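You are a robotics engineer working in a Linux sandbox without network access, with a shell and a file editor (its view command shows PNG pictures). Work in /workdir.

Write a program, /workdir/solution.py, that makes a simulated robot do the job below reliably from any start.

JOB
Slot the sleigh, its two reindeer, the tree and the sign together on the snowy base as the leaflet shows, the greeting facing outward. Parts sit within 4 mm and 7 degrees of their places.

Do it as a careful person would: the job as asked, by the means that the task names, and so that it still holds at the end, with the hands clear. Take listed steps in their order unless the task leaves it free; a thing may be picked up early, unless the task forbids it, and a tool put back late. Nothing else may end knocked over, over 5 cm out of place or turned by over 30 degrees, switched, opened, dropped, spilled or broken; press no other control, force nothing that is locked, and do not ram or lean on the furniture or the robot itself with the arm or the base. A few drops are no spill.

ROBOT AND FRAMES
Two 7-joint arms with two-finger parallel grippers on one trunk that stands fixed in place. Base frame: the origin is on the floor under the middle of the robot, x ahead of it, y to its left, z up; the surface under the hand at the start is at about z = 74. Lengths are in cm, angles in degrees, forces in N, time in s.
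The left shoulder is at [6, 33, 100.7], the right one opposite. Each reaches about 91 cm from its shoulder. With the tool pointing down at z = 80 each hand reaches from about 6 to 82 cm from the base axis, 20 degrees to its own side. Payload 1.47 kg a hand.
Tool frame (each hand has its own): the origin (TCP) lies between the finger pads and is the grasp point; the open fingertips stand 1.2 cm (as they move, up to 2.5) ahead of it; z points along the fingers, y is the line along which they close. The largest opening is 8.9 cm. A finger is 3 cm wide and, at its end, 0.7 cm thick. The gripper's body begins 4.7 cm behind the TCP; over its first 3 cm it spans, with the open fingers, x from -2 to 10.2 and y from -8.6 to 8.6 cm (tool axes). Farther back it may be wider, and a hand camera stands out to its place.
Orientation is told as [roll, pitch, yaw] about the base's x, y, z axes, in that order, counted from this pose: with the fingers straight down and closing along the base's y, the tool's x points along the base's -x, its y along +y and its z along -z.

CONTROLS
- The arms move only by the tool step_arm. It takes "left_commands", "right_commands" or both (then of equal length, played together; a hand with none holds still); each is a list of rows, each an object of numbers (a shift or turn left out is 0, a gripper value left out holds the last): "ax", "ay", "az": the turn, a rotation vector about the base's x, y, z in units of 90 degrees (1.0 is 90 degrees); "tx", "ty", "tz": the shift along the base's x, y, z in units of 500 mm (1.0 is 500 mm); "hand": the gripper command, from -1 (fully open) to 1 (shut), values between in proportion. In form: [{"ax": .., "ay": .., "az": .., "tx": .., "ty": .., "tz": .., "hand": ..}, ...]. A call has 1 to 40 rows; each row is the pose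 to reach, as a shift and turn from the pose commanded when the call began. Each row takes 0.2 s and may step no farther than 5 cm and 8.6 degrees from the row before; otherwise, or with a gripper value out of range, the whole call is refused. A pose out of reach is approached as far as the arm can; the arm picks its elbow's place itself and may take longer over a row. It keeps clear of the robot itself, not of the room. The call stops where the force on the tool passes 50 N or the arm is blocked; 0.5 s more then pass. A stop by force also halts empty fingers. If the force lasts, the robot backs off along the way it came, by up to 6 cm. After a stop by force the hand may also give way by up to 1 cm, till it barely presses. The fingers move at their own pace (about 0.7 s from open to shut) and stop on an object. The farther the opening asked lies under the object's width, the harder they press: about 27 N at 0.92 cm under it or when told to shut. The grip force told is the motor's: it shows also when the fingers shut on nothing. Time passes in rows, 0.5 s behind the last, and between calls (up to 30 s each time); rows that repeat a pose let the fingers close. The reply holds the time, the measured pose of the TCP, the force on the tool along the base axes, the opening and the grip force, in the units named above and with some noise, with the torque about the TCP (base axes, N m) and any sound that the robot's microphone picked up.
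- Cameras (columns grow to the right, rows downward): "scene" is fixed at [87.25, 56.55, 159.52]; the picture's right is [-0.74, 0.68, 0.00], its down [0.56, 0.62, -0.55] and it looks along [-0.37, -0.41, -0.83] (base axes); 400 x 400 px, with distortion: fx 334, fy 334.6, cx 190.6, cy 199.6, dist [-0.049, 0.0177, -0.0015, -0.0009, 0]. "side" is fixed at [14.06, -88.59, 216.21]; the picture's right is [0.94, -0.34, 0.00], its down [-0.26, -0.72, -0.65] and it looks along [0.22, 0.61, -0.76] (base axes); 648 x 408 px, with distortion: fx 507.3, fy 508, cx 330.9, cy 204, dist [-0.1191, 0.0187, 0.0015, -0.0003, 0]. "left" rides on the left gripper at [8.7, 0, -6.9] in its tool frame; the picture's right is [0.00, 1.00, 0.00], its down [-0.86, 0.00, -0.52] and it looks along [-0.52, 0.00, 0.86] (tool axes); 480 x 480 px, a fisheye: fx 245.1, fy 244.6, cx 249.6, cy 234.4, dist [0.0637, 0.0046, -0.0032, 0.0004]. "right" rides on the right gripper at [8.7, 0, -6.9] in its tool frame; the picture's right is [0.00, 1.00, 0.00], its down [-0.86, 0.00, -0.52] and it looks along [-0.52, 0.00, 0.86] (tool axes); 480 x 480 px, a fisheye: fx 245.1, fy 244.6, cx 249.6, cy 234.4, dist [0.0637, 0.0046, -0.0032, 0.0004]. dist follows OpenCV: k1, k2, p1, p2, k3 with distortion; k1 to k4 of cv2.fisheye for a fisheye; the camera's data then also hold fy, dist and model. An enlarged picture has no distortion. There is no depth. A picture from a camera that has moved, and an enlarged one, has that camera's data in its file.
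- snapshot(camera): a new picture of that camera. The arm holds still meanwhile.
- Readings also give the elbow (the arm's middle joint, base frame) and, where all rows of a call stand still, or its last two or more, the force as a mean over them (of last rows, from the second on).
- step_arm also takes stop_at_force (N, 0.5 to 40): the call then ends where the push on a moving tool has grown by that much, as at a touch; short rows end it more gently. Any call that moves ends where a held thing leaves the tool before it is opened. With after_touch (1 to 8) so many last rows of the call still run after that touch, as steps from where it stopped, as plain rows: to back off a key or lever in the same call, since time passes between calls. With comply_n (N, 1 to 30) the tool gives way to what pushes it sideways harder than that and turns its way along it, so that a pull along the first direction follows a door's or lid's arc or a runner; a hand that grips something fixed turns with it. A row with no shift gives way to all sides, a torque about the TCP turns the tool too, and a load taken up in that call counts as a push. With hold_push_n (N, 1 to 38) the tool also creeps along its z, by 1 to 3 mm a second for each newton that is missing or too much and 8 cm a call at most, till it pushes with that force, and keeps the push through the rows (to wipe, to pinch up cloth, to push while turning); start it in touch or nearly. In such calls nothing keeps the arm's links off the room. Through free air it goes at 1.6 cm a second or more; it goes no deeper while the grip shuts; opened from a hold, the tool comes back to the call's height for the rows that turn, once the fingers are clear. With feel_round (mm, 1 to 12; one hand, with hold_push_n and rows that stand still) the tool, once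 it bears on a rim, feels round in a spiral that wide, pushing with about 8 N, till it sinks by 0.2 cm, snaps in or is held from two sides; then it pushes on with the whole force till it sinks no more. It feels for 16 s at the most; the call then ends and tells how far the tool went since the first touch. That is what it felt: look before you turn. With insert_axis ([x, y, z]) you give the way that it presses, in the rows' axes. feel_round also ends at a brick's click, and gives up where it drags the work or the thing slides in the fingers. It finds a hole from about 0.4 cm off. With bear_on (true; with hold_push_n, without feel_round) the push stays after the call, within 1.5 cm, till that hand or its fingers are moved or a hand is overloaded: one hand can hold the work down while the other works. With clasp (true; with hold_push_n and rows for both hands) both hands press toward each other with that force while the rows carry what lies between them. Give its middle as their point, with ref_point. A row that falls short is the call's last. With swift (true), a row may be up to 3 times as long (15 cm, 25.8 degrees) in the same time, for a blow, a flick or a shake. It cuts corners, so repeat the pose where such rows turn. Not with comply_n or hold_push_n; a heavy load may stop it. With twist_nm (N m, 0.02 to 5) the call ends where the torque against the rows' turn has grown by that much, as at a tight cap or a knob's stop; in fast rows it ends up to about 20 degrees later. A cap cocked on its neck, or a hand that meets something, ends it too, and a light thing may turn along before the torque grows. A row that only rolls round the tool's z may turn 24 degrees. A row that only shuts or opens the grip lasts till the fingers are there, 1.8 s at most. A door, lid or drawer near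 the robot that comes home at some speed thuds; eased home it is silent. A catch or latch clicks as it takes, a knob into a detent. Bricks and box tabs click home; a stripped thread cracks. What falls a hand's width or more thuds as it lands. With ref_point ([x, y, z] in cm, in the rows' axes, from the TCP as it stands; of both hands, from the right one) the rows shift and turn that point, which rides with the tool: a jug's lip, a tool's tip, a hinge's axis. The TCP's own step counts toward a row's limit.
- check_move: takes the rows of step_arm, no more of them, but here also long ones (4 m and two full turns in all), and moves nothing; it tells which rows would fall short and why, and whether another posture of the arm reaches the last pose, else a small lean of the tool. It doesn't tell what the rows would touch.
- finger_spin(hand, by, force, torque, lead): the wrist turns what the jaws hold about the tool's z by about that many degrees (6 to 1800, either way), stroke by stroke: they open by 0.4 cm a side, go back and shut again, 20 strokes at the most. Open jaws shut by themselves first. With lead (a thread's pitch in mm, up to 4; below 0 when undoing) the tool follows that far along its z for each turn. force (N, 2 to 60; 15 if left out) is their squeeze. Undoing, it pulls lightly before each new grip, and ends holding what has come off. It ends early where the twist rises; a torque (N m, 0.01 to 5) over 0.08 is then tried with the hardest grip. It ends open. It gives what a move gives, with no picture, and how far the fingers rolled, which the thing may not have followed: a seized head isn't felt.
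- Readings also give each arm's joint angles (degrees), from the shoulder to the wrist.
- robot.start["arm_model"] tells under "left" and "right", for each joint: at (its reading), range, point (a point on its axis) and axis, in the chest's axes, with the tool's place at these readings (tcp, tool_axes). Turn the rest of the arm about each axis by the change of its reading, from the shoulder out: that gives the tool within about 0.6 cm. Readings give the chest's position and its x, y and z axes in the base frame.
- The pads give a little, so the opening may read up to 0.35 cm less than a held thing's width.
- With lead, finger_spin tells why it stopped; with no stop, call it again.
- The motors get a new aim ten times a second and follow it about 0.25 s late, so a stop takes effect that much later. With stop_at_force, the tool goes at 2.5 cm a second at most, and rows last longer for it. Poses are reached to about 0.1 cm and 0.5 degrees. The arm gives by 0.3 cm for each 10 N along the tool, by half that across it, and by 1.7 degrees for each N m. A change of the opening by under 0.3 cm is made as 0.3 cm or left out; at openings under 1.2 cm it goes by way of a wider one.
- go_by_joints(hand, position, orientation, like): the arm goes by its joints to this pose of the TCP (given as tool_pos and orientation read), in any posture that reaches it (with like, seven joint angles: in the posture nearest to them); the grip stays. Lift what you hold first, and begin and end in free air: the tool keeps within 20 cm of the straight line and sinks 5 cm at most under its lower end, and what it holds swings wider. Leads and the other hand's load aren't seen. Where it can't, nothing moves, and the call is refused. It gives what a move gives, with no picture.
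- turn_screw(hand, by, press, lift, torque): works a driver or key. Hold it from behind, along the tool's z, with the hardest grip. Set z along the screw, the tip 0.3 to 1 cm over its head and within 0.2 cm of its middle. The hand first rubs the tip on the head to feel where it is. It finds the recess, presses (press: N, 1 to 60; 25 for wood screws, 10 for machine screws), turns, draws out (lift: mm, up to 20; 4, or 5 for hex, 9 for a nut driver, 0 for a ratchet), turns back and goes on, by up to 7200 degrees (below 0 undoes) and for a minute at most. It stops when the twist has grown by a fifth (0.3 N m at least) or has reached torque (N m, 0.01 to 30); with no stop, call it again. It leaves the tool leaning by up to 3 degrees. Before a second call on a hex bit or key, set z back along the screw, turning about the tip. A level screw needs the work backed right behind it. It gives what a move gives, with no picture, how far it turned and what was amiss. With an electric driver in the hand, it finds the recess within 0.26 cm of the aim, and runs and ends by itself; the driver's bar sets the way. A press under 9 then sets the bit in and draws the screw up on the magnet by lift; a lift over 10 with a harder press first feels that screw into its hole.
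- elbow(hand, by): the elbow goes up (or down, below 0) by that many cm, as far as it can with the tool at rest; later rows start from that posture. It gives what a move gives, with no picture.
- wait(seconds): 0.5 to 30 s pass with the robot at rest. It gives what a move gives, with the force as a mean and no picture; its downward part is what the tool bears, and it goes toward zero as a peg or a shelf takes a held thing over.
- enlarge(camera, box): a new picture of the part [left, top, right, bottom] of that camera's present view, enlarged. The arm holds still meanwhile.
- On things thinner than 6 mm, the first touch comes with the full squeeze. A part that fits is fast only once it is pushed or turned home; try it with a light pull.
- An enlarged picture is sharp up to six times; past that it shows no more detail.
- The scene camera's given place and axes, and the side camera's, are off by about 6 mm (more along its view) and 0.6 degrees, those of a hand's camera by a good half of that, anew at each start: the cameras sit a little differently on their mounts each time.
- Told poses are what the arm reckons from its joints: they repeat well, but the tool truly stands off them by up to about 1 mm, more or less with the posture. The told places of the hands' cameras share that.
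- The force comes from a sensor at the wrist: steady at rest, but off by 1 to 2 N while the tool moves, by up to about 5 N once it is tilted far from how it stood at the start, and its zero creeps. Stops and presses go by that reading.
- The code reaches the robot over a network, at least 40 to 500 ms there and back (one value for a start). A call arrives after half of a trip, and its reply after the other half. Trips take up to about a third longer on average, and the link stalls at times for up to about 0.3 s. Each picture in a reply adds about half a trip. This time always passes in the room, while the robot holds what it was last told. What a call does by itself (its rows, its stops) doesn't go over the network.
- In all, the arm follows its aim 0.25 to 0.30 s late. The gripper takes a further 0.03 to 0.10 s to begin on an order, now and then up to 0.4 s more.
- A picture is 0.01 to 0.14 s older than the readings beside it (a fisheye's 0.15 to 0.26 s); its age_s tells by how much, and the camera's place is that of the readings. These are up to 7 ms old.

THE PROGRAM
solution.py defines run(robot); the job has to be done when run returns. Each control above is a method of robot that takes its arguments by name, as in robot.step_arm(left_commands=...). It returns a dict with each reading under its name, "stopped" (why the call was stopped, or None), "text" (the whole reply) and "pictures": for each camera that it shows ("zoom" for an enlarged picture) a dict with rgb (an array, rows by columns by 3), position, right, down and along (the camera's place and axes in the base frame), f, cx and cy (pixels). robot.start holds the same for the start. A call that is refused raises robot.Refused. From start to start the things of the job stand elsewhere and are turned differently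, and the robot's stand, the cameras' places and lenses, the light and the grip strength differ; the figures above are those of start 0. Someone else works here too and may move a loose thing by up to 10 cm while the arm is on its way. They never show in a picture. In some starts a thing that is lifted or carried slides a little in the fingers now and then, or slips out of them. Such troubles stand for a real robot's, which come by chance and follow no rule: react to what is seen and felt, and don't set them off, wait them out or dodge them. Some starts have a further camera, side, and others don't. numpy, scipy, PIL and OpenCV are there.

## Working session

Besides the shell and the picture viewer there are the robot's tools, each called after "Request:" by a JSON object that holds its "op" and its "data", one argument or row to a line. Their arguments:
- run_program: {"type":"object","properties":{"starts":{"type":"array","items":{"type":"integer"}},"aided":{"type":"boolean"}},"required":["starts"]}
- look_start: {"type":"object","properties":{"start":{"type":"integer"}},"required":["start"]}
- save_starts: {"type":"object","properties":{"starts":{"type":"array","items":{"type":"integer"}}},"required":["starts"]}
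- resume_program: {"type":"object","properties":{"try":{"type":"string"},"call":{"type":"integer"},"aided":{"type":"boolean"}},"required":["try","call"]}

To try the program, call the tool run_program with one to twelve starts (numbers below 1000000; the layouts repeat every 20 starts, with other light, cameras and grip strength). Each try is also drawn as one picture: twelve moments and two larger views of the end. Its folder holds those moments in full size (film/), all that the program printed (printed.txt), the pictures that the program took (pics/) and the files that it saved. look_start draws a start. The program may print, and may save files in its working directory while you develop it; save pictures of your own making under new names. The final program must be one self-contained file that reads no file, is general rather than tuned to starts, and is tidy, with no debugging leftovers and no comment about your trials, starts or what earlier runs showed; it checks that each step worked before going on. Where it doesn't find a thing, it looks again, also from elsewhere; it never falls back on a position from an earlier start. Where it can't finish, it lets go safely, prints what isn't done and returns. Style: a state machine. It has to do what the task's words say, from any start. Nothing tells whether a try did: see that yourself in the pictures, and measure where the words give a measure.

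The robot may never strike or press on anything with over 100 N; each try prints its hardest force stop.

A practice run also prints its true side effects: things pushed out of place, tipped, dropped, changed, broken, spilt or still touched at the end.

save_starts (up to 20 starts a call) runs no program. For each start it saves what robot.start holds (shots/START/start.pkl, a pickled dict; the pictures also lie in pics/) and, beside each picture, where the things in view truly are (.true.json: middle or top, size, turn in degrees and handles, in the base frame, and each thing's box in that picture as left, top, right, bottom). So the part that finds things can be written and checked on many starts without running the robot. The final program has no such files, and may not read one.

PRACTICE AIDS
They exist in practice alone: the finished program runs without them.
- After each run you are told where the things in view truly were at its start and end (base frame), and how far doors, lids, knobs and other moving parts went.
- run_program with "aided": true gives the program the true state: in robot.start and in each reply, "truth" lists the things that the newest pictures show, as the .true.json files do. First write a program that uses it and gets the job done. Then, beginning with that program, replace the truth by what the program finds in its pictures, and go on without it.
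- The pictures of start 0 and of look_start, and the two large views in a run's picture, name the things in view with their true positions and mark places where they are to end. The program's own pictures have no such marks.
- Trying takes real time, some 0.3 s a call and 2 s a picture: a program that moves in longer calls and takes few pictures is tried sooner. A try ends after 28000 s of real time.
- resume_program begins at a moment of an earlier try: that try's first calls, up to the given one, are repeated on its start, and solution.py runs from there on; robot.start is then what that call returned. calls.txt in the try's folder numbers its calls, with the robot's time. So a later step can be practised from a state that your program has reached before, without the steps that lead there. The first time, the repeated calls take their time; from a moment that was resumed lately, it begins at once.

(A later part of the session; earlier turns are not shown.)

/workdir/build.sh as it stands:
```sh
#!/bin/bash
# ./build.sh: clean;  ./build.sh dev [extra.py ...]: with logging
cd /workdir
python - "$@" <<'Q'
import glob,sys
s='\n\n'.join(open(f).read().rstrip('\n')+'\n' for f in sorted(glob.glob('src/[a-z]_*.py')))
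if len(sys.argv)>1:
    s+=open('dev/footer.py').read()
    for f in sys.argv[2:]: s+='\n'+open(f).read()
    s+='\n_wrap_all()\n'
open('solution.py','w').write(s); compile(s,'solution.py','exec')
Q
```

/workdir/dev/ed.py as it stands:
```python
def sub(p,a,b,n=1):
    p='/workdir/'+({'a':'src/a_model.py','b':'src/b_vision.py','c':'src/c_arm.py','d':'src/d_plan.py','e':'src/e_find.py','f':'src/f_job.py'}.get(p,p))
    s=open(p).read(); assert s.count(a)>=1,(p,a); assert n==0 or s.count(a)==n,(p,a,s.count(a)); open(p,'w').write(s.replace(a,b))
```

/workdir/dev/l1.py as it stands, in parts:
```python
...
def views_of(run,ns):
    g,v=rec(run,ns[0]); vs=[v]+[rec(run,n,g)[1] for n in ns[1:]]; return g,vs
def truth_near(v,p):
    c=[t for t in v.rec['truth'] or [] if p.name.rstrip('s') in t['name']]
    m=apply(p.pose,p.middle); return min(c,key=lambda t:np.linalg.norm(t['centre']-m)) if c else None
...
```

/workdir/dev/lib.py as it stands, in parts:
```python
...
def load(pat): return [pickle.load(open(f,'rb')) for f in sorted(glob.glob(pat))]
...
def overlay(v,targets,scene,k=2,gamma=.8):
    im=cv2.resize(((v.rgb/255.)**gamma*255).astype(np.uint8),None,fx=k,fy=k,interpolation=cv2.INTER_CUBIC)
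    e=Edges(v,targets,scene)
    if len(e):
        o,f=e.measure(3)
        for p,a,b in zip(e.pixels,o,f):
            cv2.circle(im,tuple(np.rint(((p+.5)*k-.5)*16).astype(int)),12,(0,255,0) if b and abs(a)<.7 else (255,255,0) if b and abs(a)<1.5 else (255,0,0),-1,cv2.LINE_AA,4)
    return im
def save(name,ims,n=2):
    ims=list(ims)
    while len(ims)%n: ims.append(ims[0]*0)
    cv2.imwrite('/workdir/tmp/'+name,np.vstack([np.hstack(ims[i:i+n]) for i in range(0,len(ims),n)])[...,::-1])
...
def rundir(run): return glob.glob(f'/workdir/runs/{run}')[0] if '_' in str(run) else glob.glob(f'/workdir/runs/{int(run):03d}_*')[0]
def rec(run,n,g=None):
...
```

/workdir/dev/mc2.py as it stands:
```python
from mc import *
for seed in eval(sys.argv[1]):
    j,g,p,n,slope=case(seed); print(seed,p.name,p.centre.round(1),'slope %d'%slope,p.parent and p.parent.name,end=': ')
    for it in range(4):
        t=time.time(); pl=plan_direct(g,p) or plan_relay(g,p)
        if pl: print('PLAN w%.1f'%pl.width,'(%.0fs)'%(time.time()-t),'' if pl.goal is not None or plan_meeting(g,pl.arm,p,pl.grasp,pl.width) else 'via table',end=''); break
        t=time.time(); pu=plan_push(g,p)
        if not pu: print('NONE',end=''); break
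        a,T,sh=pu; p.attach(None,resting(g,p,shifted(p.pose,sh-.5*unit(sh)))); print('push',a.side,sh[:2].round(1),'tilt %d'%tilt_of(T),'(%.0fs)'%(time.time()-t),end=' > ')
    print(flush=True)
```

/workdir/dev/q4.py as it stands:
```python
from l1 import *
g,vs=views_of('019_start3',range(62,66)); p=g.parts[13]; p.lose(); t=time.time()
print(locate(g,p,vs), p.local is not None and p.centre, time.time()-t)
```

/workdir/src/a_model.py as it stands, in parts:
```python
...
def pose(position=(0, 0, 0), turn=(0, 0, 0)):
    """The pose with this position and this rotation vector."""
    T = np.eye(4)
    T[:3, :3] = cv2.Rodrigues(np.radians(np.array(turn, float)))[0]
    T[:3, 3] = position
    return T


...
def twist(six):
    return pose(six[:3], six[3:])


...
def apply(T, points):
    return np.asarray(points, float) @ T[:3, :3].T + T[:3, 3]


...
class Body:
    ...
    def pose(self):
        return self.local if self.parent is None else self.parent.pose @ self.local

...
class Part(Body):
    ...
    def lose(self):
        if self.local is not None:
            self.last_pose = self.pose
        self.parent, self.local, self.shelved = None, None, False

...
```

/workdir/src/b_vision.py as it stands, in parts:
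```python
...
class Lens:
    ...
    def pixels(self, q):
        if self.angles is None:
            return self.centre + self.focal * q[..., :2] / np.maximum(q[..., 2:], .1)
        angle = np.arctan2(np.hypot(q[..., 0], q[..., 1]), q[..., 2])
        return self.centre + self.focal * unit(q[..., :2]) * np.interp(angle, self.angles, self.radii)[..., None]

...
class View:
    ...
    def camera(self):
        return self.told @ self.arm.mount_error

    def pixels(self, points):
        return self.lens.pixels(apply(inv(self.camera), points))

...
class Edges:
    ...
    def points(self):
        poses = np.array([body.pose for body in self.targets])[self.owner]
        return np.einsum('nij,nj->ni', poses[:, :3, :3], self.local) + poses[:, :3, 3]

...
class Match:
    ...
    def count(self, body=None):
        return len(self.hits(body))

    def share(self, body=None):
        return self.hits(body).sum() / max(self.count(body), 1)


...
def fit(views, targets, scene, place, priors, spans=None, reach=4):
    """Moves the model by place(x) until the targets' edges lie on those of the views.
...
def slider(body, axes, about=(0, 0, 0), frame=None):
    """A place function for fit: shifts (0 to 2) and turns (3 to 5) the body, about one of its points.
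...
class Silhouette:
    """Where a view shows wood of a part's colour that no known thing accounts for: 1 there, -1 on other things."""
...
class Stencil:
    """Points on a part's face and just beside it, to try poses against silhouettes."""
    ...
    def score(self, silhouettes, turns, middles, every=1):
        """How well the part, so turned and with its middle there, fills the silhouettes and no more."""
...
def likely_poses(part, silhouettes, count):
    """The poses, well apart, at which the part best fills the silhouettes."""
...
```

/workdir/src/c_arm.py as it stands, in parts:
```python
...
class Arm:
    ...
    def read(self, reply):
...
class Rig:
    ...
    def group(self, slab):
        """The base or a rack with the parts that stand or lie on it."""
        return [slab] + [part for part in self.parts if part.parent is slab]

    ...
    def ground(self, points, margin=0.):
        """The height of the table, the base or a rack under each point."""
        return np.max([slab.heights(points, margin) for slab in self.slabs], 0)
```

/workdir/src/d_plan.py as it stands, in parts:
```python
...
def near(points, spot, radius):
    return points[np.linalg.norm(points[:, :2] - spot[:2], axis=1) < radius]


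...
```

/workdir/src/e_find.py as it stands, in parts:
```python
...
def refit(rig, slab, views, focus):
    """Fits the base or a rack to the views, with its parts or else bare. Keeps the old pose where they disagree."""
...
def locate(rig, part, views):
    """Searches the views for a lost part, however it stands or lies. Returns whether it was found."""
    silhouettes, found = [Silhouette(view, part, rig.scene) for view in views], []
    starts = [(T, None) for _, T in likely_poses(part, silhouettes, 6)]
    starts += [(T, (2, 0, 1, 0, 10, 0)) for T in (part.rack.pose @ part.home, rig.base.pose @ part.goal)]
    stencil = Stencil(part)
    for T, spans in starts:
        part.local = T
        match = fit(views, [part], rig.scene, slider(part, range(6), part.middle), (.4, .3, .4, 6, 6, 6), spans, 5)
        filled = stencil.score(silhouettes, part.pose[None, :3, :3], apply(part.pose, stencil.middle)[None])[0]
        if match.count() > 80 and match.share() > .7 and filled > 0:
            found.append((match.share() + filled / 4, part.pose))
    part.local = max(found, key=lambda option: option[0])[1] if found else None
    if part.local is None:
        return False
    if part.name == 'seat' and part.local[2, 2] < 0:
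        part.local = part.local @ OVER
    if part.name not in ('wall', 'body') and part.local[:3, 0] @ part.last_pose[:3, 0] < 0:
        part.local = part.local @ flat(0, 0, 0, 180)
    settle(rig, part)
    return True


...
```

```bash
cd /workdir/dev; export PYTHONDONTWRITEBYTECODE=1; python - <<'Q'
from ed import sub
sub('d', '''    gap, sunk = min(tree.query(points)[0].min() - .05, .3), max((rig.ground(points) - points[:, 2]).max(), 0)
''', '''    gap, slope = min(tree.query(points)[0].min() - .05, .3), np.linalg.norm(part.pose[:2, :3] @ part.normal)
    step = max((rig.ground(points) - points[:, 2]).max(), 0) + .15 + 2 * min(slope, .45)
''')
sub('d', "(rig.ground(moved) - moved[:, 2]).max() > sunk + .15):", "(rig.ground(moved) - moved[:, 2]).max() > step):")
Q
sed -i 's/p.lose(); t=/p.lose(); p.last_pose=np.eye(4); t=/' q4.py; python q4.py; python mc2.py "(0,50,153)"
```

```text
True [ 46.844 -10.831  74.15 ] 2.630841016769409
0 body [ 71.1 -15.1  75.3] slope 24 None: push right [-1.4 -1.4] tilt 1 (2s) > PLAN w7.1 (1s) 
50 antlers [ 72.7 -13.8  75.2] slope 23 None: push right [-2.4  0.6] tilt 4 (2s) > NONE
153 star [65.5 28.4 74.9] slope 23 None: push left [-1.4  1.4] tilt 0 (2s) > push left [1.3 2.2] tilt 0 (3s) > PLAN w3.8 (2s) 
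```

```bash
cd /workdir/runs; for r in 017_start20 017_start10 017_start32 016_start0 016_start27; do echo $r; grep -n "fit_slip.*sign" $r/log.txt | cut -c1-170 | head -8; done
```

```text
017_start20
859: 940.3    fit fit_slip [162] sign x [ 0.04 -0.08 -0.16] sp [0.02 0.01 0.33] share 0.91 80 sup [0.92 0.9  0.85]
865: 944.2    fit fit_slip [164] sign x [ 0.09 -0.11 -0.27] sp [0.02 0.01 0.19] share 0.63 153 sup [0.76 0.59 0.73]
866: 944.2    fit fit_slip [164] sign x [ 0.09 -0.11 -0.27] sp [0.02 0.01 0.19] share 0.63 153 sup [0.76 0.59 0.73]
873: 948.2    fit fit_slip [165] sign x [ 0.1  -0.1  -0.13] sp [0.02 0.01 0.19] share 0.66 127 sup [0.46 0.73 0.72]
874: 948.2    fit fit_slip [165] sign x [ 0.1  -0.1  -0.13] sp [0.02 0.01 0.19] share 0.66 127 sup [0.46 0.73 0.72]
882: 953.5    fit fit_slip [166] sign x [-0.08 -0.13  0.18] sp [0.02 0.01 0.26] share 0.60 97 sup [0.72 0.55 0.53]
883: 953.5    fit fit_slip [166] sign x [-0.08 -0.13  0.19] sp [0.02 0.01 0.26] share 0.61 97 sup [0.75 0.55 0.53]
017_start10
871: 904.0    fit fit_slip [169] sign x [-0.04  0.15 -0.67] sp [0.02 0.01 0.23] share 0.73 112 sup [0.59 0.82 0.77]
877: 908.2    fit fit_slip [171] sign x [ 0.12 -0.19  0.52] sp [0.03 0.01 0.26] share 0.95 62 sup [1.   0.95 0.96]
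884: 912.9    fit fit_slip [172] sign x [ 0.   -0.01  0.04] sp [1.   0.43 7.22] share 1.00 1 sup [1. 1. 1.]
885: 912.9    fit fit_slip [172] sign x [ 0.   -0.01  0.04] sp [1.   0.43 7.22] share 1.00 1 sup [1. 1. 1.]
017_start32
1065:1301.7    fit fit_slip [194] sign x [ 0.02 -0.05  0.01] sp [0.02 0.01 0.21] share 0.77 151 sup [0.62 0.85 0.82]
1071:1305.5    fit fit_slip [196] sign x [-0.02 -0.07  0.1 ] sp [0.07 0.02 0.29] share 0.61 62 sup [0.55 0.61 0.63]
1072:1305.5    fit fit_slip [196] sign x [-0.02 -0.07  0.1 ] sp [0.07 0.02 0.29] share 0.61 62 sup [0.55 0.61 0.63]
1079:1309.9    fit fit_slip [197] sign x [-0.   -0.02 -0.07] sp [1.   0.36 7.5 ] share 1.00 1 sup [1. 1. 1.]
1080:1309.9    fit fit_slip [197] sign x [-0.   -0.02 -0.07] sp [1.   0.36 7.5 ] share 1.00 1 sup [1. 1. 1.]
016_start0
873: 848.6    fit fit_slip [165] sign x [ 0.11  0.05 -0.08] sp [0.01 0.01 0.23] share 0.99 113 sup [0.98 0.99 1.  ]
879: 851.9    fit fit_slip [167] sign x [ 0.02 -0.05 -0.14] sp [0.01 0.01 0.18] share 0.63 155 sup [0.73 0.6  0.74]
880: 851.9    fit fit_slip [167] sign x [ 0.02 -0.05 -0.14] sp [0.01 0.01 0.18] share 0.63 155 sup [0.73 0.6  0.74]
887: 855.9    fit fit_slip [168] sign x [ 0.04 -0.02 -0.13] sp [0.02 0.01 0.2 ] share 0.55 138 sup [0.34 0.61 0.62]
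888: 855.9    fit fit_slip [168] sign x [ 0.04 -0.02 -0.13] sp [0.02 0.01 0.2 ] share 0.55 138 sup [0.34 0.61 0.62]
016_start27
855: 983.3    fit fit_slip [163] sign x [ 0.03 -0.03  0.15] sp [0.01 0.01 0.21] share 0.99 109 sup [1.   0.98 0.99]
861: 987.8    fit fit_slip [165] sign x [ 0.06 -0.02 -0.01] sp [0.02 0.01 0.2 ] share 0.49 154 sup [0.54 0.5  0.6 ]
862: 987.8    fit fit_slip [165] sign x [ 0.06 -0.02 -0.01] sp [0.02 0.01 0.2 ] share 0.49 154 sup [0.54 0.5  0.6 ]
869: 992.9    fit fit_slip [166] sign x [ 0.   -0.01 -0.11] sp [0.02 0.01 0.2 ] share 0.74 129 sup [0.94 0.7  0.73]
```

```bash
cd /workdir/dev; export PYTHONDONTWRITEBYTECODE=1; cat > q5.py <<'Q'
from l1 import *
ims=[]
for run,ns in (('017_start20',(162,164,165)),('017_start10',(169,171,172)),('016_start27',(163,165,166))):
  for n in ns:
    g,v=rec(run,n); p=g.parts[18]; told=v.told
    def place(x): v.told=told@twist(x)
    fit([v], g.group(g.base), g.scene, place, (.1, .1, .1, .4, .4, .3), (0, 0, 0, .8, .8, 0))
    im=overlay(v,[p],g.scene,2); c=v.pixels(p.centre); x,y=(np.clip(c,110,370)*2).astype(int); ims.append(im[y-150:y+150,x-220:x+220])
save('s.png',ims,3)
Q
python q5.py
```

```text
(no output)
```

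View /workdir/tmp/s.png

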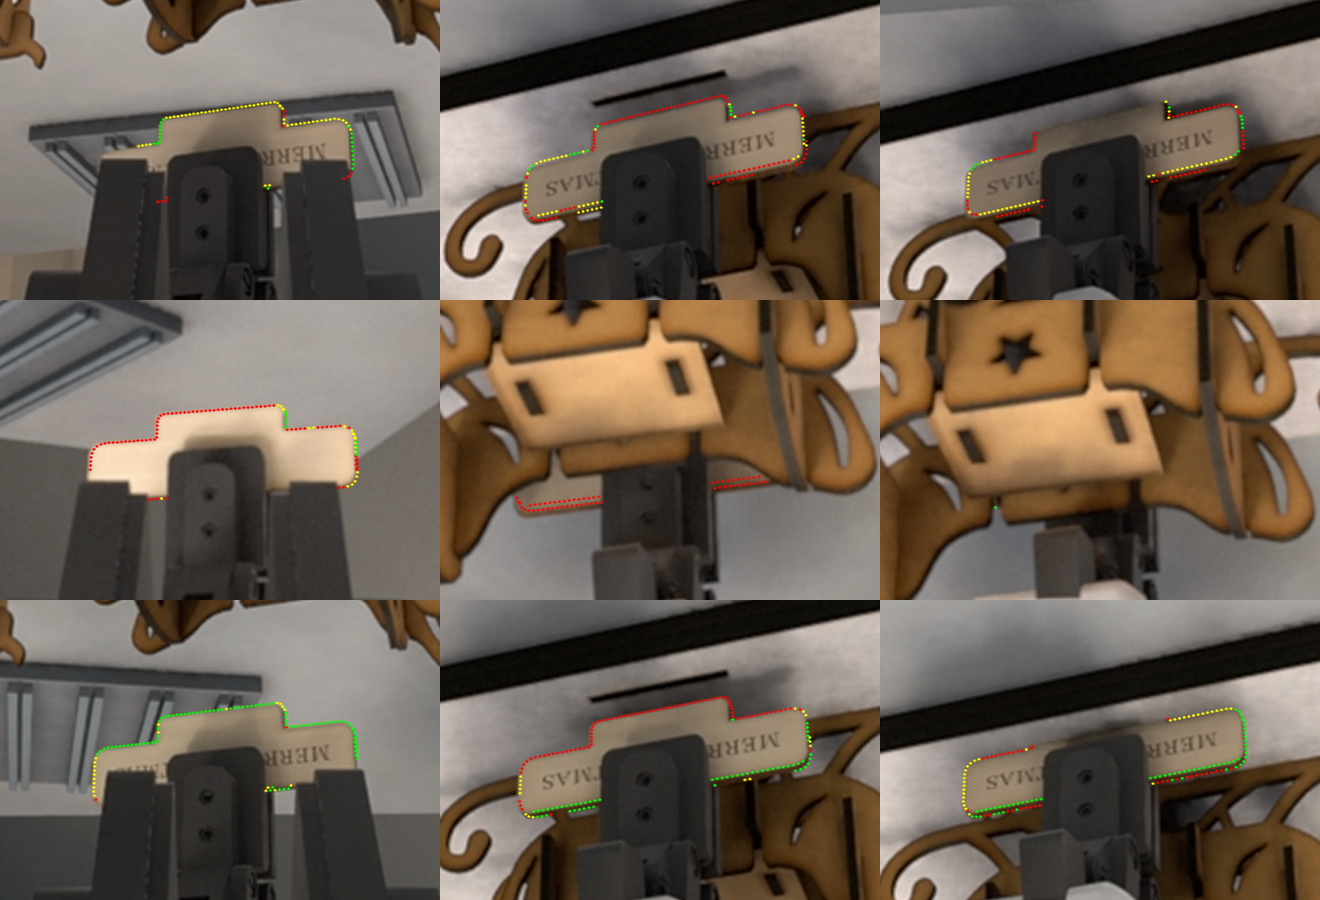

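```bash
cd /workdir/dev; export PYTHONDONTWRITEBYTECODE=1; cat > q6.py <<'Q'
from l1 import *
import re
for run in sys.argv[1:]:
    L=open(rundir(run)+'/log.txt').read(); seen=[]
    for m in re.finditer(r'fit locate \[([\d, ]+)\]',L):
        ns=eval('['+m.group(1)+']')
        if ns in seen: continue
        seen.append(ns); g,vs=views_of(run,ns); p=g.parts[vs[0].rec['part']]; p.lose(); p.last_pose=np.eye(4)
        for slab in g.slabs:
            if len(near(apply(slab.pose, slab.rim), vs[0].camera[:3,3], 20)): refit(g, slab, vs, np.mean([v.camera[:3,3] for v in vs],0)*[1,1,0]+[0,0,76])
        sil=[Silhouette(v,p,g.scene) for v in vs]; st=Stencil(p); out=[]
        for _,T in likely_poses(p,sil,3):
            p.local=T; mt=fit(vs,[p],g.scene,slider(p,range(6),p.middle),(.4,.3,.4,6,6,6),None,5)
            f=st.score(sil,p.pose[None,:3,:3],apply(p.pose,st.middle)[None])[0]; t=truth_near(vs[-1],p)
            out.append('s%.2f f%.2f n%d d%s'%(mt.share(),f,mt.count(),t and '%.1f'%np.linalg.norm(t['centre']-p.centre)))
        print(run,ns[0],p.name,' | '.join(out),flush=True)
Q
(python q6.py 018_start1 018_start5 017_start34 > ../tmp/a.txt 2>&1 &) ; python q6.py 018_start23 018_start6 017_start10 017_start32 > ../tmp/b.txt 2>&1; sleep 20; cat ../tmp/a.txt ../tmp/b.txt | cut -c1-150
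```

```text
018_start1 14 wall s0.98 f2.76 n5110 d0.1 | s0.98 f2.76 n5110 d0.1 | s0.98 f2.76 n5110 d0.1
018_start1 30 wall s0.93 f2.44 n5050 d0.2 | s0.93 f2.44 n5050 d0.2 | s0.64 f1.75 n4762 d0.7
018_start1 34 wall s0.98 f3.30 n5395 d0.1 | s0.98 f3.31 n5374 d0.1 | s0.98 f3.30 n5395 d0.1
018_start1 58 bearer s0.93 f0.49 n549 d0.1 | s0.93 f0.39 n549 d0.1 | s0.79 f0.42 n562 d0.3
018_start1 82 backrest s0.98 f0.30 n778 d0.1 | s0.98 f0.29 n782 d0.1 | s0.99 f0.29 n783 d0.1
018_start1 94 dashboard s0.96 f3.09 n1151 d0.0 | s0.96 f3.06 n1154 d0.0
018_start1 110 leg s1.00 f2.85 n1112 d0.1 | s1.00 f2.84 n1112 d0.1
018_start1 119 leg s1.00 f2.91 n1123 d0.1 | s1.00 f2.90 n1125 d0.1
018_start1 135 leg s0.99 f2.82 n1123 d0.1 | s0.99 f2.76 n1122 d0.1
018_start1 144 leg s1.00 f2.79 n1031 d0.1 | s0.99 f2.72 n1032 d0.1
018_start1 148 leg s1.00 f2.86 n1023 d0.2 | s0.99 f2.77 n1028 d0.2
018_start1 152 leg s1.00 f2.82 n996 d0.2
018_start1 156 leg s1.00 f2.77 n1013 d0.1 | s1.00 f2.64 n1012 d0.1
018_start1 196 body s0.92 f2.56 n1437 d27.8 | s0.91 f2.56 n1439 d27.8
018_start1 200 body s0.98 f3.08 n1433 d27.8
018_start1 204 body s0.98 f3.09 n1435 d27.9
018_start1 208 body s0.98 f3.09 n1434 d28.0
018_start1 212 body s0.98 f3.03 n1436 d28.5 | s0.98 f3.03 n1437 d28.5
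018_start1 216 body s0.99 f3.05 n1438 d28.9
018_start5 48 seat s1.00 f1.84 n1260 d0.1 | s1.00 f1.79 n1260 d0.1 | s1.00 f1.86 n1260 d0.1
018_start5 53 backrest s0.98 f3.09 n1496 d0.1 | s0.98 f3.17 n1495 d0.1
018_start5 101 leg s0.35 f0.18 n453 d70.0 | s0.39 f0.05 n472 d70.1 | s0.39 f0.12 n465 d70.0
018_start5 130 antlers s0.19 f0.37 n258 d16.3 | s0.70 f-0.07 n339 d16.6 | s0.06 f-0.42 n18 d16.6
018_start5 134 antlers s0.95 f0.66 n865 d0.2 | s0.94 f0.67 n865 d0.2
018_start23 27 wall s0.99 f2.64 n4985 d0.2 | s0.99 f2.63 n4986 d0.2 | s0.99 f2.63 n4986 d0.2
018_start23 31 wall s0.99 f2.40 n4441 d0.2 | s0.99 f2.40 n4439 d0.2 | s0.99 f2.40 n4439 d0.2
018_start23 35 wall s0.99 f2.43 n4437 d0.2 | s0.99 f2.43 n4437 d0.2 | s0.99 f2.43 n4437 d0.2
018_start23 39 wall s0.99 f2.43 n4449 d0.2 | s0.99 f2.43 n4449 d0.2 | s0.99 f2.43 n4450 d0.2
018_start23 43 wall s0.98 f2.39 n4446 d0.2 | s0.98 f2.39 n4446 d0.2 | s0.98 f2.39 n4445 d0.2
018_start23 47 wall s0.99 f2.42 n4451 d0.2 | s0.99 f2.42 n4451 d0.2 | s0.99 f2.42 n4451 d0.2
018_start23 52 leg s1.00 f3.09 n1148 d0.1 | s1.00 f3.02 n1144 d0.1
018_start23 56 leg s1.00 f3.01 n1020 d0.1 | s1.00 f3.05 n1034 d0.1
018_start23 61 leg s1.00 f2.89 n1145 d0.1 | s1.00 f2.87 n1149 d0.1
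018_start6 60 seat s1.00 f1.71 n1094 d0.1 | s1.00 f1.73 n1094 d0.1 | s1.00 f1.67 n1094 d0.1
018_start6 106 leg s1.00 f3.03 n1123 d14.8 | s1.00 f3.00 n1132 d14.8
018_start6 130 body 
018_start6 134 body 
018_start6 138 body 
018_start6 142 body 
018_start6 146 body 
018_start6 150 body s0.42 f0.01 n293 d85.3 | s0.43 f0.04 n197 d86.2 | s0.41 f-0.02 n284 d84.2
018_start6 154 body 
018_start6 161 body s0.90 f0.20 n759 d73.3 | s0.90 f0.20 n757 d73.3 | s0.55 f0.11 n532 d73.3
017_start10 38 bearer s0.99 f3.37 n961 d0.1 | s0.99 f3.39 n1005 d0.1
017_start32 76 leg s1.00 f2.92 n1108 d0.1 | s1.00 f2.86 n1105 d0.1
017_start32 101 leg s0.99 f2.92 n1127 d6.8 | s0.99 f2.87 n1128 d6.8
017_start32 136 body s0.44 f0.03 n508 d71.3 | s0.43 f0.03 n510 d71.1 | s0.36 f0.13 n583 d71.7
```

```bash
cd /workdir/dev; export PYTHONDONTWRITEBYTECODE=1; python - <<'Q'
from ed import sub
sub('e', "if match.count() > 80 and match.share() > .7 and filled > 0:", "if match.count() > 80 and filled > 0 and match.share() + min(filled, 2) / 10 > .75:")
Q
cd ..; ./build.sh dev
```

```text
(no output)
```

Request:
{"op": "run_program", "data": {
  "starts": [34,35,36,37],
  "aided": true
}}

```text
start 34: the program ran to its end; ended at 1251 s after 540 calls; force stops 0; side effects: none; picture: runs/020_start34/film.png
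truly, at the start (base frame, cm): snowy base middle [55.4, -6.2, 74.8], turned 147.0 degrees; sleigh wall middle [63.7, 27.3, 80.5], turned -90.0 degrees; seat bearer middle [46.0, 32.4, 76.5], turned -90.0 degrees; sleigh wall middle [68.1, 27.3, 80.5], turned -90.0 degrees; seat bearer middle [46.1, 22.4, 76.5], turned -90.0 degrees; sleigh backrest middle [54.8, 32.4, 78.1], turned -90.0 degrees; sleigh dashboard middle [54.9, 22.4, 77.3], turned -90.0 degrees; sleigh seat middle [56.2, -39.5, 76.3], turned -89.0 degrees; short tree half middle [59.2, 32.5, 79.6], turned -90.0 degrees; tall tree half middle [59.3, 22.5, 80.3], turned -90.0 degrees; tree star middle [50.5, 20.6, 77.2], turned -90.0 degrees; greeting sign middle [50.4, 31.4, 76.8], turned -90.0 degrees; reindeer body middle [72.0, -35.4, 77.9], turned -89.0 degrees; reindeer leg piece middle [63.1, -32.3, 78.2], turned -89.0 degrees; reindeer leg piece middle [63.3, -39.3, 78.2], turned -89.0 degrees; antler piece middle [67.6, -36.2, 77.6], turned -89.0 degrees
truly, at the end (base frame, cm): snowy base middle [47.5, 0.3, 74.8], turned 144.0 degrees; sleigh wall middle [47.6, -3.0, 79.9], turned 144.0 degrees; seat bearer middle [51.0, -2.4, 78.9], turned -126.0 degrees; sleigh wall middle [50.6, 1.1, 79.9], turned 144.0 degrees; seat bearer middle [47.8, 0.0, 78.9], turned -126.0 degrees; sleigh backrest middle [53.4, -4.1, 82.1], turned -126.0 degrees; sleigh dashboard middle [45.5, 1.7, 80.6], turned -126.0 degrees; sleigh seat middle [49.4, -1.2, 79.8], turned -36.0 degrees; short tree half middle [58.9, -9.9, 79.0], turned 144.0 degrees; tall tree half middle [58.9, -9.9, 80.6], turned -126.0 degrees; tree star middle [59.0, -9.9, 85.3], turned -36.0 degrees; greeting sign middle [52.6, 3.6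, 76.2], turned 144.0 degrees; reindeer body middle [38.5, 10.5, 81.1], turned 144.0 degrees; reindeer leg piece middle [40.6, 9.0, 77.6], turned -126.0 degrees; reindeer leg piece middle [38.0, 10.9, 77.6], turned 54.0 degrees; antler piece middle [36.6, 11.9, 84.3], turned 54.0 degrees
Trouble: the leg slipped out
All parts are in place.

start 35: the program ran to its end; ended at 1213 s after 534 calls; force stops 0; side effects: none; picture: runs/020_start35/film.png
truly, at the start (base frame, cm): snowy base middle [52.4, -8.0, 74.8], turned 0.0 degrees; sleigh wall middle [65.2, 30.4, 80.5], turned -87.0 degrees; seat bearer middle [47.4, 34.8, 76.5], turned -87.0 degrees; sleigh wall middle [69.6, 30.6, 80.5], turned -87.0 degrees; seat bearer middle [47.9, 24.8, 76.5], turned -87.0 degrees; sleigh backrest middle [56.2, 35.2, 78.1], turned -87.0 degrees; sleigh dashboard middle [56.6, 25.2, 77.3], turned -87.0 degrees; sleigh seat middle [47.6, -34.7, 76.3], turned -93.0 degrees; short tree half middle [60.6, 35.4, 79.6], turned -87.0 degrees; tall tree half middle [61.0, 25.4, 80.3], turned -87.0 degrees; tree star middle [52.3, 23.2, 77.2], turned -87.0 degrees; greeting sign middle [51.9, 34.0, 76.8], turned -87.0 degrees; reindeer body middle [63.7, -32.0, 77.9], turned -93.0 degrees; reindeer leg piece middle [55.1, -28.1, 78.2], turned -93.0 degrees; reindeer leg piece middle [54.7, -35.1, 78.2], turned -93.0 degrees; antler piece middle [59.3, -32.4, 77.6], turned -93.0 degrees
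truly, at the end (base frame, cm): snowy base middle [52.0, -7.5, 74.8], turned 1.0 degrees; sleigh wall middle [50.0, -5.0, 79.9], turned 1.0 degrees; seat bearer middle [47.7, -7.6, 78.9], turned -89.0 degrees; sleigh wall middle [50.1, -10.0, 79.9], turned 1.0 degrees; seat bearer middle [51.7, -7.5, 78.9], turned -89.0 degrees; sleigh backrest middle [44.7, -7.6, 82.1], turned -89.0 degrees; sleigh dashboard middle [54.5, -7.4, 80.6], turned -89.0 degrees; sleigh seat middle [49.6, -7.5, 79.8], turned 1.0 degrees; short tree half middle [36.8, -6.4, 79.0], turned -179.0 degrees; tall tree half middle [36.8, -6.4, 80.6], turned -89.0 degrees; tree star middle [36.8, -6.4, 85.3], turned -179.0 degrees; greeting sign middle [49.9, -13.2, 76.2], turned 1.0 degrees; reindeer body middle [65.3, -10.2, 81.1], turned 1.0 degrees; reindeer leg piece middle [62.8, -10.3, 77.6], turned -89.0 degrees; reindeer leg piece middle [66.0, -10.2, 77.6], turned -89.0 degrees; antler piece middle [67.7, -10.2, 84.3], turned -89.0 degrees
Trouble: the bearer slipped out
Trouble: stopped in row 1 (left hand): the held thing left the tool; the commanded pose is now the measured one
Trouble: the leg slipped out
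All parts are in place.

start 36: the program ran to its end; ended at 875 s after 437 calls; force stops 0; side effects: none; picture: runs/020_start36/film.png
truly, at the start (base frame, cm): snowy base middle [52.4, 13.5, 74.8], turned -18.0 degrees; sleigh wall middle [61.7, 46.8, 80.5], turned -84.0 degrees; seat bearer middle [43.6, 50.1, 76.5], turned -84.0 degrees; sleigh wall middle [66.1, 47.3, 80.5], turned -84.0 degrees; seat bearer middle [44.7, 40.1, 76.5], turned -84.0 degrees; sleigh backrest middle [52.4, 51.0, 78.1], turned -84.0 degrees; sleigh dashboard middle [53.5, 41.1, 77.3], turned -84.0 degrees; sleigh seat middle [54.2, -20.0, 76.3], turned -78.0 degrees; short tree half middle [56.8, 51.5, 79.6], turned -84.0 degrees; tall tree half middle [57.8, 41.5, 80.3], turned -84.0 degrees; tree star middle [49.3, 38.8, 77.2], turned -84.0 degrees; greeting sign middle [48.1, 49.5, 76.8], turned -84.0 degrees; reindeer body middle [68.9, -13.0, 77.9], turned -78.0 degrees; reindeer leg piece middle [59.6, -11.6, 78.2], turned -78.0 degrees; reindeer leg piece middle [61.1, -18.5, 78.2], turned -78.0 degrees; antler piece middle [64.8, -14.6, 77.6], turned -78.0 degrees
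truly, at the end (base frame, cm): snowy base middle [48.1, 12.0, 74.8], turned -37.0 degrees; sleigh wall middle [48.1, 15.2, 79.9], turned -38.0 degrees; seat bearer middle [44.7, 14.7, 78.9], turned -127.0 degrees; sleigh wall middle [45.1, 11.2, 79.9], turned -38.0 degrees; seat bearer middle [47.8, 12.2, 78.9], turned -127.0 degrees; sleigh backrest middle [42.3, 16.5, 82.1], turned -127.0 degrees; sleigh dashboard middle [50.0, 10.5, 80.6], turned -127.0 degrees; sleigh seat middle [46.3, 13.5, 79.8], turned -37.0 degrees; short tree half middle [36.9, 22.3, 79.0], turned -38.0 degrees; tall tree half middle [36.9, 22.3, 80.6], turned -128.0 degrees; tree star middle [37.0, 22.3, 85.3], turned -37.0 degrees; greeting sign middle [42.9, 8.8, 76.2], turned -38.0 degrees; reindeer body middle [57.1, 1.4, 81.1], turned -37.0 degrees; reindeer leg piece middle [54.9, 3.1, 77.6], turned -127.0 degrees; reindeer leg piece middle [57.4, 1.1, 77.6], turned -127.0 degrees; antler piece middle [59.0, -0.1, 84.2], turned -127.0 degrees
All parts are in place.

start 37: the program ran to its end; ended at 915 s after 459 calls; force stops 0; side effects: none; picture: runs/020_start37/film.png
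truly, at the start (base frame, cm): snowy base middle [58.7, 1.6, 74.8], turned -9.0 degrees; sleigh wall middle [66.4, 31.0, 80.5], turned -64.0 degrees; seat bearer middle [48.3, 27.8, 76.5], turned -64.0 degrees; sleigh wall middle [70.3, 33.0, 80.5], turned -64.0 degrees; seat bearer middle [52.8, 18.9, 76.5], turned -64.0 degrees; sleigh backrest middle [56.2, 31.8, 78.1], turned -64.0 degrees; sleigh dashboard middle [60.7, 22.8, 77.3], turned -64.0 degrees; sleigh seat middle [50.0, -24.8, 76.3], turned -97.0 degrees; short tree half middle [60.1, 33.7, 79.6], turned -64.0 degrees; tall tree half middle [64.6, 24.8, 80.3], turned -64.0 degrees; tree star middle [57.5, 19.2, 77.2], turned -64.0 degrees; greeting sign middle [52.7, 28.9, 76.8], turned -64.0 degrees; reindeer body middle [66.2, -23.2, 77.9], turned -97.0 degrees; reindeer leg piece middle [57.9, -18.7, 78.2], turned -97.0 degrees; reindeer leg piece middle [57.1, -25.7, 78.2], turned -97.0 degrees; antler piece middle [61.8, -23.3, 77.6], turned -97.0 degrees
truly, at the end (base frame, cm): snowy base middle [49.8, -4.0, 74.8], turned -7.0 degrees; sleigh wall middle [48.1, -1.2, 79.9], turned -7.0 degrees; seat bearer middle [45.5, -3.4, 78.9], turned -97.0 degrees; sleigh wall middle [47.5, -6.2, 79.9], turned -7.0 degrees; seat bearer middle [49.4, -3.9, 78.9], turned -97.0 degrees; sleigh backrest middle [42.5, -3.1, 82.1], turned -97.0 degrees; sleigh dashboard middle [52.2, -4.3, 80.6], turned -97.0 degrees; sleigh seat middle [47.4, -3.6, 79.8], turned -7.0 degrees; short tree half middle [34.9, -0.7, 79.0], turned 173.0 degrees; tall tree half middle [34.9, -0.7, 80.6], turned -97.0 degrees; tree star middle [34.9, -0.7, 85.3], turned -7.0 degrees; greeting sign middle [46.9, -9.3, 76.2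], turned -7.0 degrees; reindeer body middle [62.6, -8.5, 81.1], turned -7.0 degrees; reindeer leg piece middle [60.1, -8.2, 77.6], turned -97.0 degrees; reindeer leg piece middle [63.2, -8.6, 77.6], turned -97.0 degrees; antler piece middle [65.0, -8.8, 84.3], turned -97.0 degrees
All parts are in place.
```

```bash
cd /workdir; python dev/sum.py 020 | fold -w 220; grep -n "antlers" runs/020_start36/log.txt | grep -E "TRUE|sits_right" | cut -c1-200
```

```text
020_start34  | : stretch  survey  calibrate  calibrate . | wall1: draw_base  | wall0: lift cc(-0.40 -0.23 -5.5 s0.13)(-0.27 -1.52 -18.8 s0.95)miurk | wall1: draw_base  | wall0:u(-0.27 -0.48 -7.5 s1.00)iu(-0.16 -0.17 -3.0
 s0.99)rk.... | backr5:agc(-0.05 0.73 -0.0 s0.91)miuFiurk... | leg9:agc<TROUBLE the leg slipped out> seek {[ 63.41 -46.42 78.07] slope 88 on right rack}{right w 0.30 direct tilt 1}agcmiuFiurk | leg10:a seek {[ 68.02 -59.
23 75.5 ] slope 89 on None}{right w 0.30 relay tilt 11}agc meet  hand_over cm(0.04 -0.05 -2.2 s0.96)iurk. | body12: draw_rack agcmiurk... | tall 16:agcmiuFiuFiurk.. | : inspect [seat 0.03 -0.08 -0.06 -3.8 -1.8 -1.7 s0.94
] restore  finish  

020_start35  | : stretch  survey  calibrate  calibrate .. | beare2:ag<TROUBLE the bearer slipped out> seek <TROUBLE stopped in row 1 (left hand): the held thing > recover  seek {[47.49 34.67 76.48] slope 89 on left rack}
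{left w 0.30 direct tilt 0}agcmiurk.... | leg7:agc(-0.05 0.87 -0.8 s0.99)miuFiurk. | leg9:agcmiuFiurk | leg10:agc<TROUBLE the leg slipped out> seek {[ 58.7 -42.37 78.07] slope 89 on right rack}{right w 0.30 direct tilt 0
}agc(-0.11 1.40 -0.0 s0.99)miu(0.01 0.56 0.2 s1.00)rk | body11:agc(0.08 1.20 0.6 s0.97)miurk... | short15:agcmiuFiurk | tall 16:agcmiuFiu(-0.25 -0.08 -2.8 s0.95)iuFiu(-0.15 -0.47 -5.0 s0.95)iuFiurk | star17:agc(0.26 0.48
 2.4 s1.00)miurk | sign18:agc(-0.10 0.97 0.2 s0.99)m(0.12 -0.06 0.1 s0.45)(0.12 -0.06 0.1 s0.45)iuFiurk | : inspect [body 0.24 0.02 0.03 -0.8 2.4 -0.4 s0.94][antle -0.01 0.35 -0.11 -2.8 0.0 -0.4 s0.91] | antle14: seek {[
69.42 -3.88 84.09] slope 87 on base}{right w 0.30 direct tilt 15}agiurk | : inspect  restore  finish  

020_start36  | : stretch  survey  calibrate  calibrate . | wall1: draw_base  | wall0:urk... | seat4:agcmiu(-0.05 0.05 -0.4 s0.48)(-0.05 0.05 -0.4 s0.48)rk.. | leg7:agc(0.05 0.05 -3.6 s0.74)m(-0.10 -0.04 3.9 s1.00)iurk...
.... | short15:agcmiuFiurk | tall 16:agcmiuFiurk. | sign18:agcm(0.07 -0.05 -0.2 s0.54)(0.08 -0.05 -0.2 s0.54)iu(0.09 -0.04 -0.4 s0.52)(0.09 -0.04 -0.4 s0.52)Fiu(-0.03 -0.00 -0.6 s0.53)(-0.03 -0.00 -0.6 s0.53)rk | : inspe
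ct [seat 0.03 -0.00 -0.07 -3.4 -1.4 -0.4 s0.92][body 0.22 0.02 -0.00 0.5 2.4 0.0 s0.90][antle 0.00 0.31 -0.08 -2.5 0.4 -0.1 s0.99] restore  finish  

020_start37  | : stretch  survey  calibrate  calibrate . | wall1: draw_base  | wall0:u(0.21 -0.23 3.3 s0.99)iurk...... | leg7:agcmiuFiurk. | leg9:agcmiuFiurk | leg10:agcmiu(0.00 0.00 0.0 s0.00)(0.00 0.00 0.0 s0.00)rk....
 | short15:agcmiuFiurk | tall 16:agcmiuFiu(-0.33 0.05 1.2 s0.94)rk. | sign18:agcm(0.04 0.03 -0.1 s0.59)(0.04 0.03 -0.1 s0.59)iu(0.04 0.06 0.1 s0.60)(0.04 0.06 0.0 s0.60)Fiurk | : inspect  restore  finish  

639: 591.5    TRUE antlers [-0. -0.  0.] [64.8, -14.6, 77.6] -77.0 90 [75.3, 79.8] model 75.3 79.8
650: 604.6    TRUE antlers [ 0.1 -0.  -0.1] [58.7, 0.0, 89.5] -127.0 90 [87.3, 91.8] model 87.3 91.8
658: 607.2    TRUE antlers [-0.  -0.1 -0. ] [58.8, 0.1, 86.8] -127.0 90 [84.6, 89.1] model 84.6 89.1
664: 612.5    TRUE antlers [ 0.  -0.1  0. ] [58.7, 0.0, 84.4] -127.0 90 [82.1, 86.6] model 82.1 86.6
671: 616.5    fit sits_right [128, 129] antlers x [ 0.01  0.   -0.01 -0.22 -0.08 -0.12] sp [0.01 0.01 0.02 0.31 0.31 0.22] share 0.88 429 sup [0.87 0.91 0.87 0.9  0.89 0.93]
673: 616.5    TRUE antlers [ 0.  -0.2  0.1] [58.7, 0.1, 84.3] -127.0 90 [82.0, 86.5] model 82.0 86.5
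680: 622.3    TRUE antlers [-12.8 -11.5   6.7] [58.7, 0.1, 84.3] -127.0 90 [82.0, 86.5] model 75.3 79.8
691: 635.8    TRUE antlers [ 6.2 -1.6 -6.4] [58.7, 0.1, 84.3] -127.0 90 [82.0, 86.5] model 88.5 93.0
699: 638.6    TRUE antlers [ 6.2 -1.6 -2.5] [58.7, 0.1, 84.3] -127.0 90 [82.0, 86.5] model 84.5 89.0
705: 644.0    TRUE antlers [ 6.2 -1.6 -0. ] [58.7, 0.1, 84.3] -127.0 90 [82.0, 86.5] model 82.1 86.6
712: 648.0    fit sits_right [136, 137] antlers x [-0.01 -0.01  0.01 -0.06 -0.08  0.08] sp [0.01 0.01 0.02 0.33 0.31 0.22] share 0.91 367 sup [0.9  0.92 0.92 0.89 0.91 0.96]
714: 648.0    TRUE antlers [ 6.2 -1.6  0.1] [58.7, 0.1, 84.3] -127.0 90 [82.0, 86.5] model 82.0 86.5
936: 874.5    fit sits_right [174, 175, 176, 177] antlers x [ 0.    0.31 -0.08 -2.5   0.4  -0.09] sp [0.01 0.01 0.02 0.43 0.34 0.26] share 0.99 343 sup [1.   0.98 0.99 0.99 1.   0.99]
937: 874.5    fit sits_right [174, 175, 176, 177] antlers x [ 0.01 -0.02 -0.   -0.29  0.41  0.04] sp [0.01 0.01 0.02 0.42 0.31 0.23] share 0.96 393 sup [0.97 0.98 0.92 0.99 0.97 0.97]
```

```bash
cd /workdir/dev; export PYTHONDONTWRITEBYTECODE=1; cat > q7.py <<'Q'
import pickle,glob,sys,numpy as np
for run in sys.argv[1:]:
    last=None; print(run)
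    for f in sorted(glob.glob(f'/workdir/runs/{run}/v*.pkl')):
        r=pickle.load(open(f,'rb')); th=r['truth'] or []
        b=[t for t in th if 'snowy' in t['name']]
        if not b or (r['part'] is not None and r['part']<11): continue
        b=b[0]; a=np.radians(b['yaw']); R=np.array([[np.cos(a),np.sin(a),0],[-np.sin(a),np.cos(a),0],[0,0,1]])
        o=[(t['name'][-9:-5],*(R@(np.array(t['centre'])-b['centre'])).round(1),t['tilt']) for t in th if ('antler' in t['name'] or 'deer' in t['name']) and np.linalg.norm(np.array(t['centre'])-b['centre'])<22]
        o=sorted(o,key=lambda x:(x[2]>0,x[1]))
        s=' '.join('%s(%.1f %.1f %.1f %d)'%x for x in o)
        if s!=last: print(f[-7:-4],'%.0f'%r['t'],r['state'],r['part'],s)
        last=s
Q
python q7.py 020_start36 | cut -c1-200 | tail -42
```

```text
020_start36
001 13 survey None 
106 524 approach 11 leg (10.7 -3.1 2.8 90) leg (13.9 -3.0 2.8 90)
107 536 carry 11 leg (10.7 -3.1 2.8 90) deer(13.4 -3.2 15.1 90) leg (13.9 -3.0 2.8 90)
109 539 aim 11 leg (10.7 -3.1 2.8 90) deer(13.3 -3.1 9.2 90) leg (13.9 -3.0 2.8 90)
111 545 gauge 11 leg (10.8 -3.0 2.8 89) deer(13.3 -3.1 6.3 90) leg (13.9 -3.0 2.8 89)
112 550 check 11 leg (10.7 -3.1 2.8 90) deer(13.3 -3.0 6.2 90) leg (13.9 -3.0 2.8 90)
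123 605 carry 13 leg (10.7 -3.1 2.8 90) deer(13.3 -3.0 6.2 90) leg (13.9 -3.0 2.8 90) ler (15.7 -3.2 14.7 90)
125 607 aim 13 leg (10.7 -3.1 2.8 90) deer(13.3 -3.0 6.2 90) leg (13.9 -3.0 2.8 90) ler (15.7 -3.1 12.0 90)
127 612 gauge 13 leg (10.7 -3.1 2.8 90) deer(13.3 -3.1 6.2 92) leg (14.0 -3.1 2.8 90) ler (15.7 -3.2 9.6 90)
128 616 check 13 leg (10.7 -3.1 2.8 90) deer(13.3 -3.1 6.3 90) leg (13.9 -3.0 2.8 90) ler (15.6 -3.1 9.5 90)
144 706 gauge 15 leg (10.8 -3.0 2.8 88) deer(13.6 -3.0 6.3 90) leg (14.0 -3.1 2.8 88) ler (16.0 -3.1 9.4 87)
```

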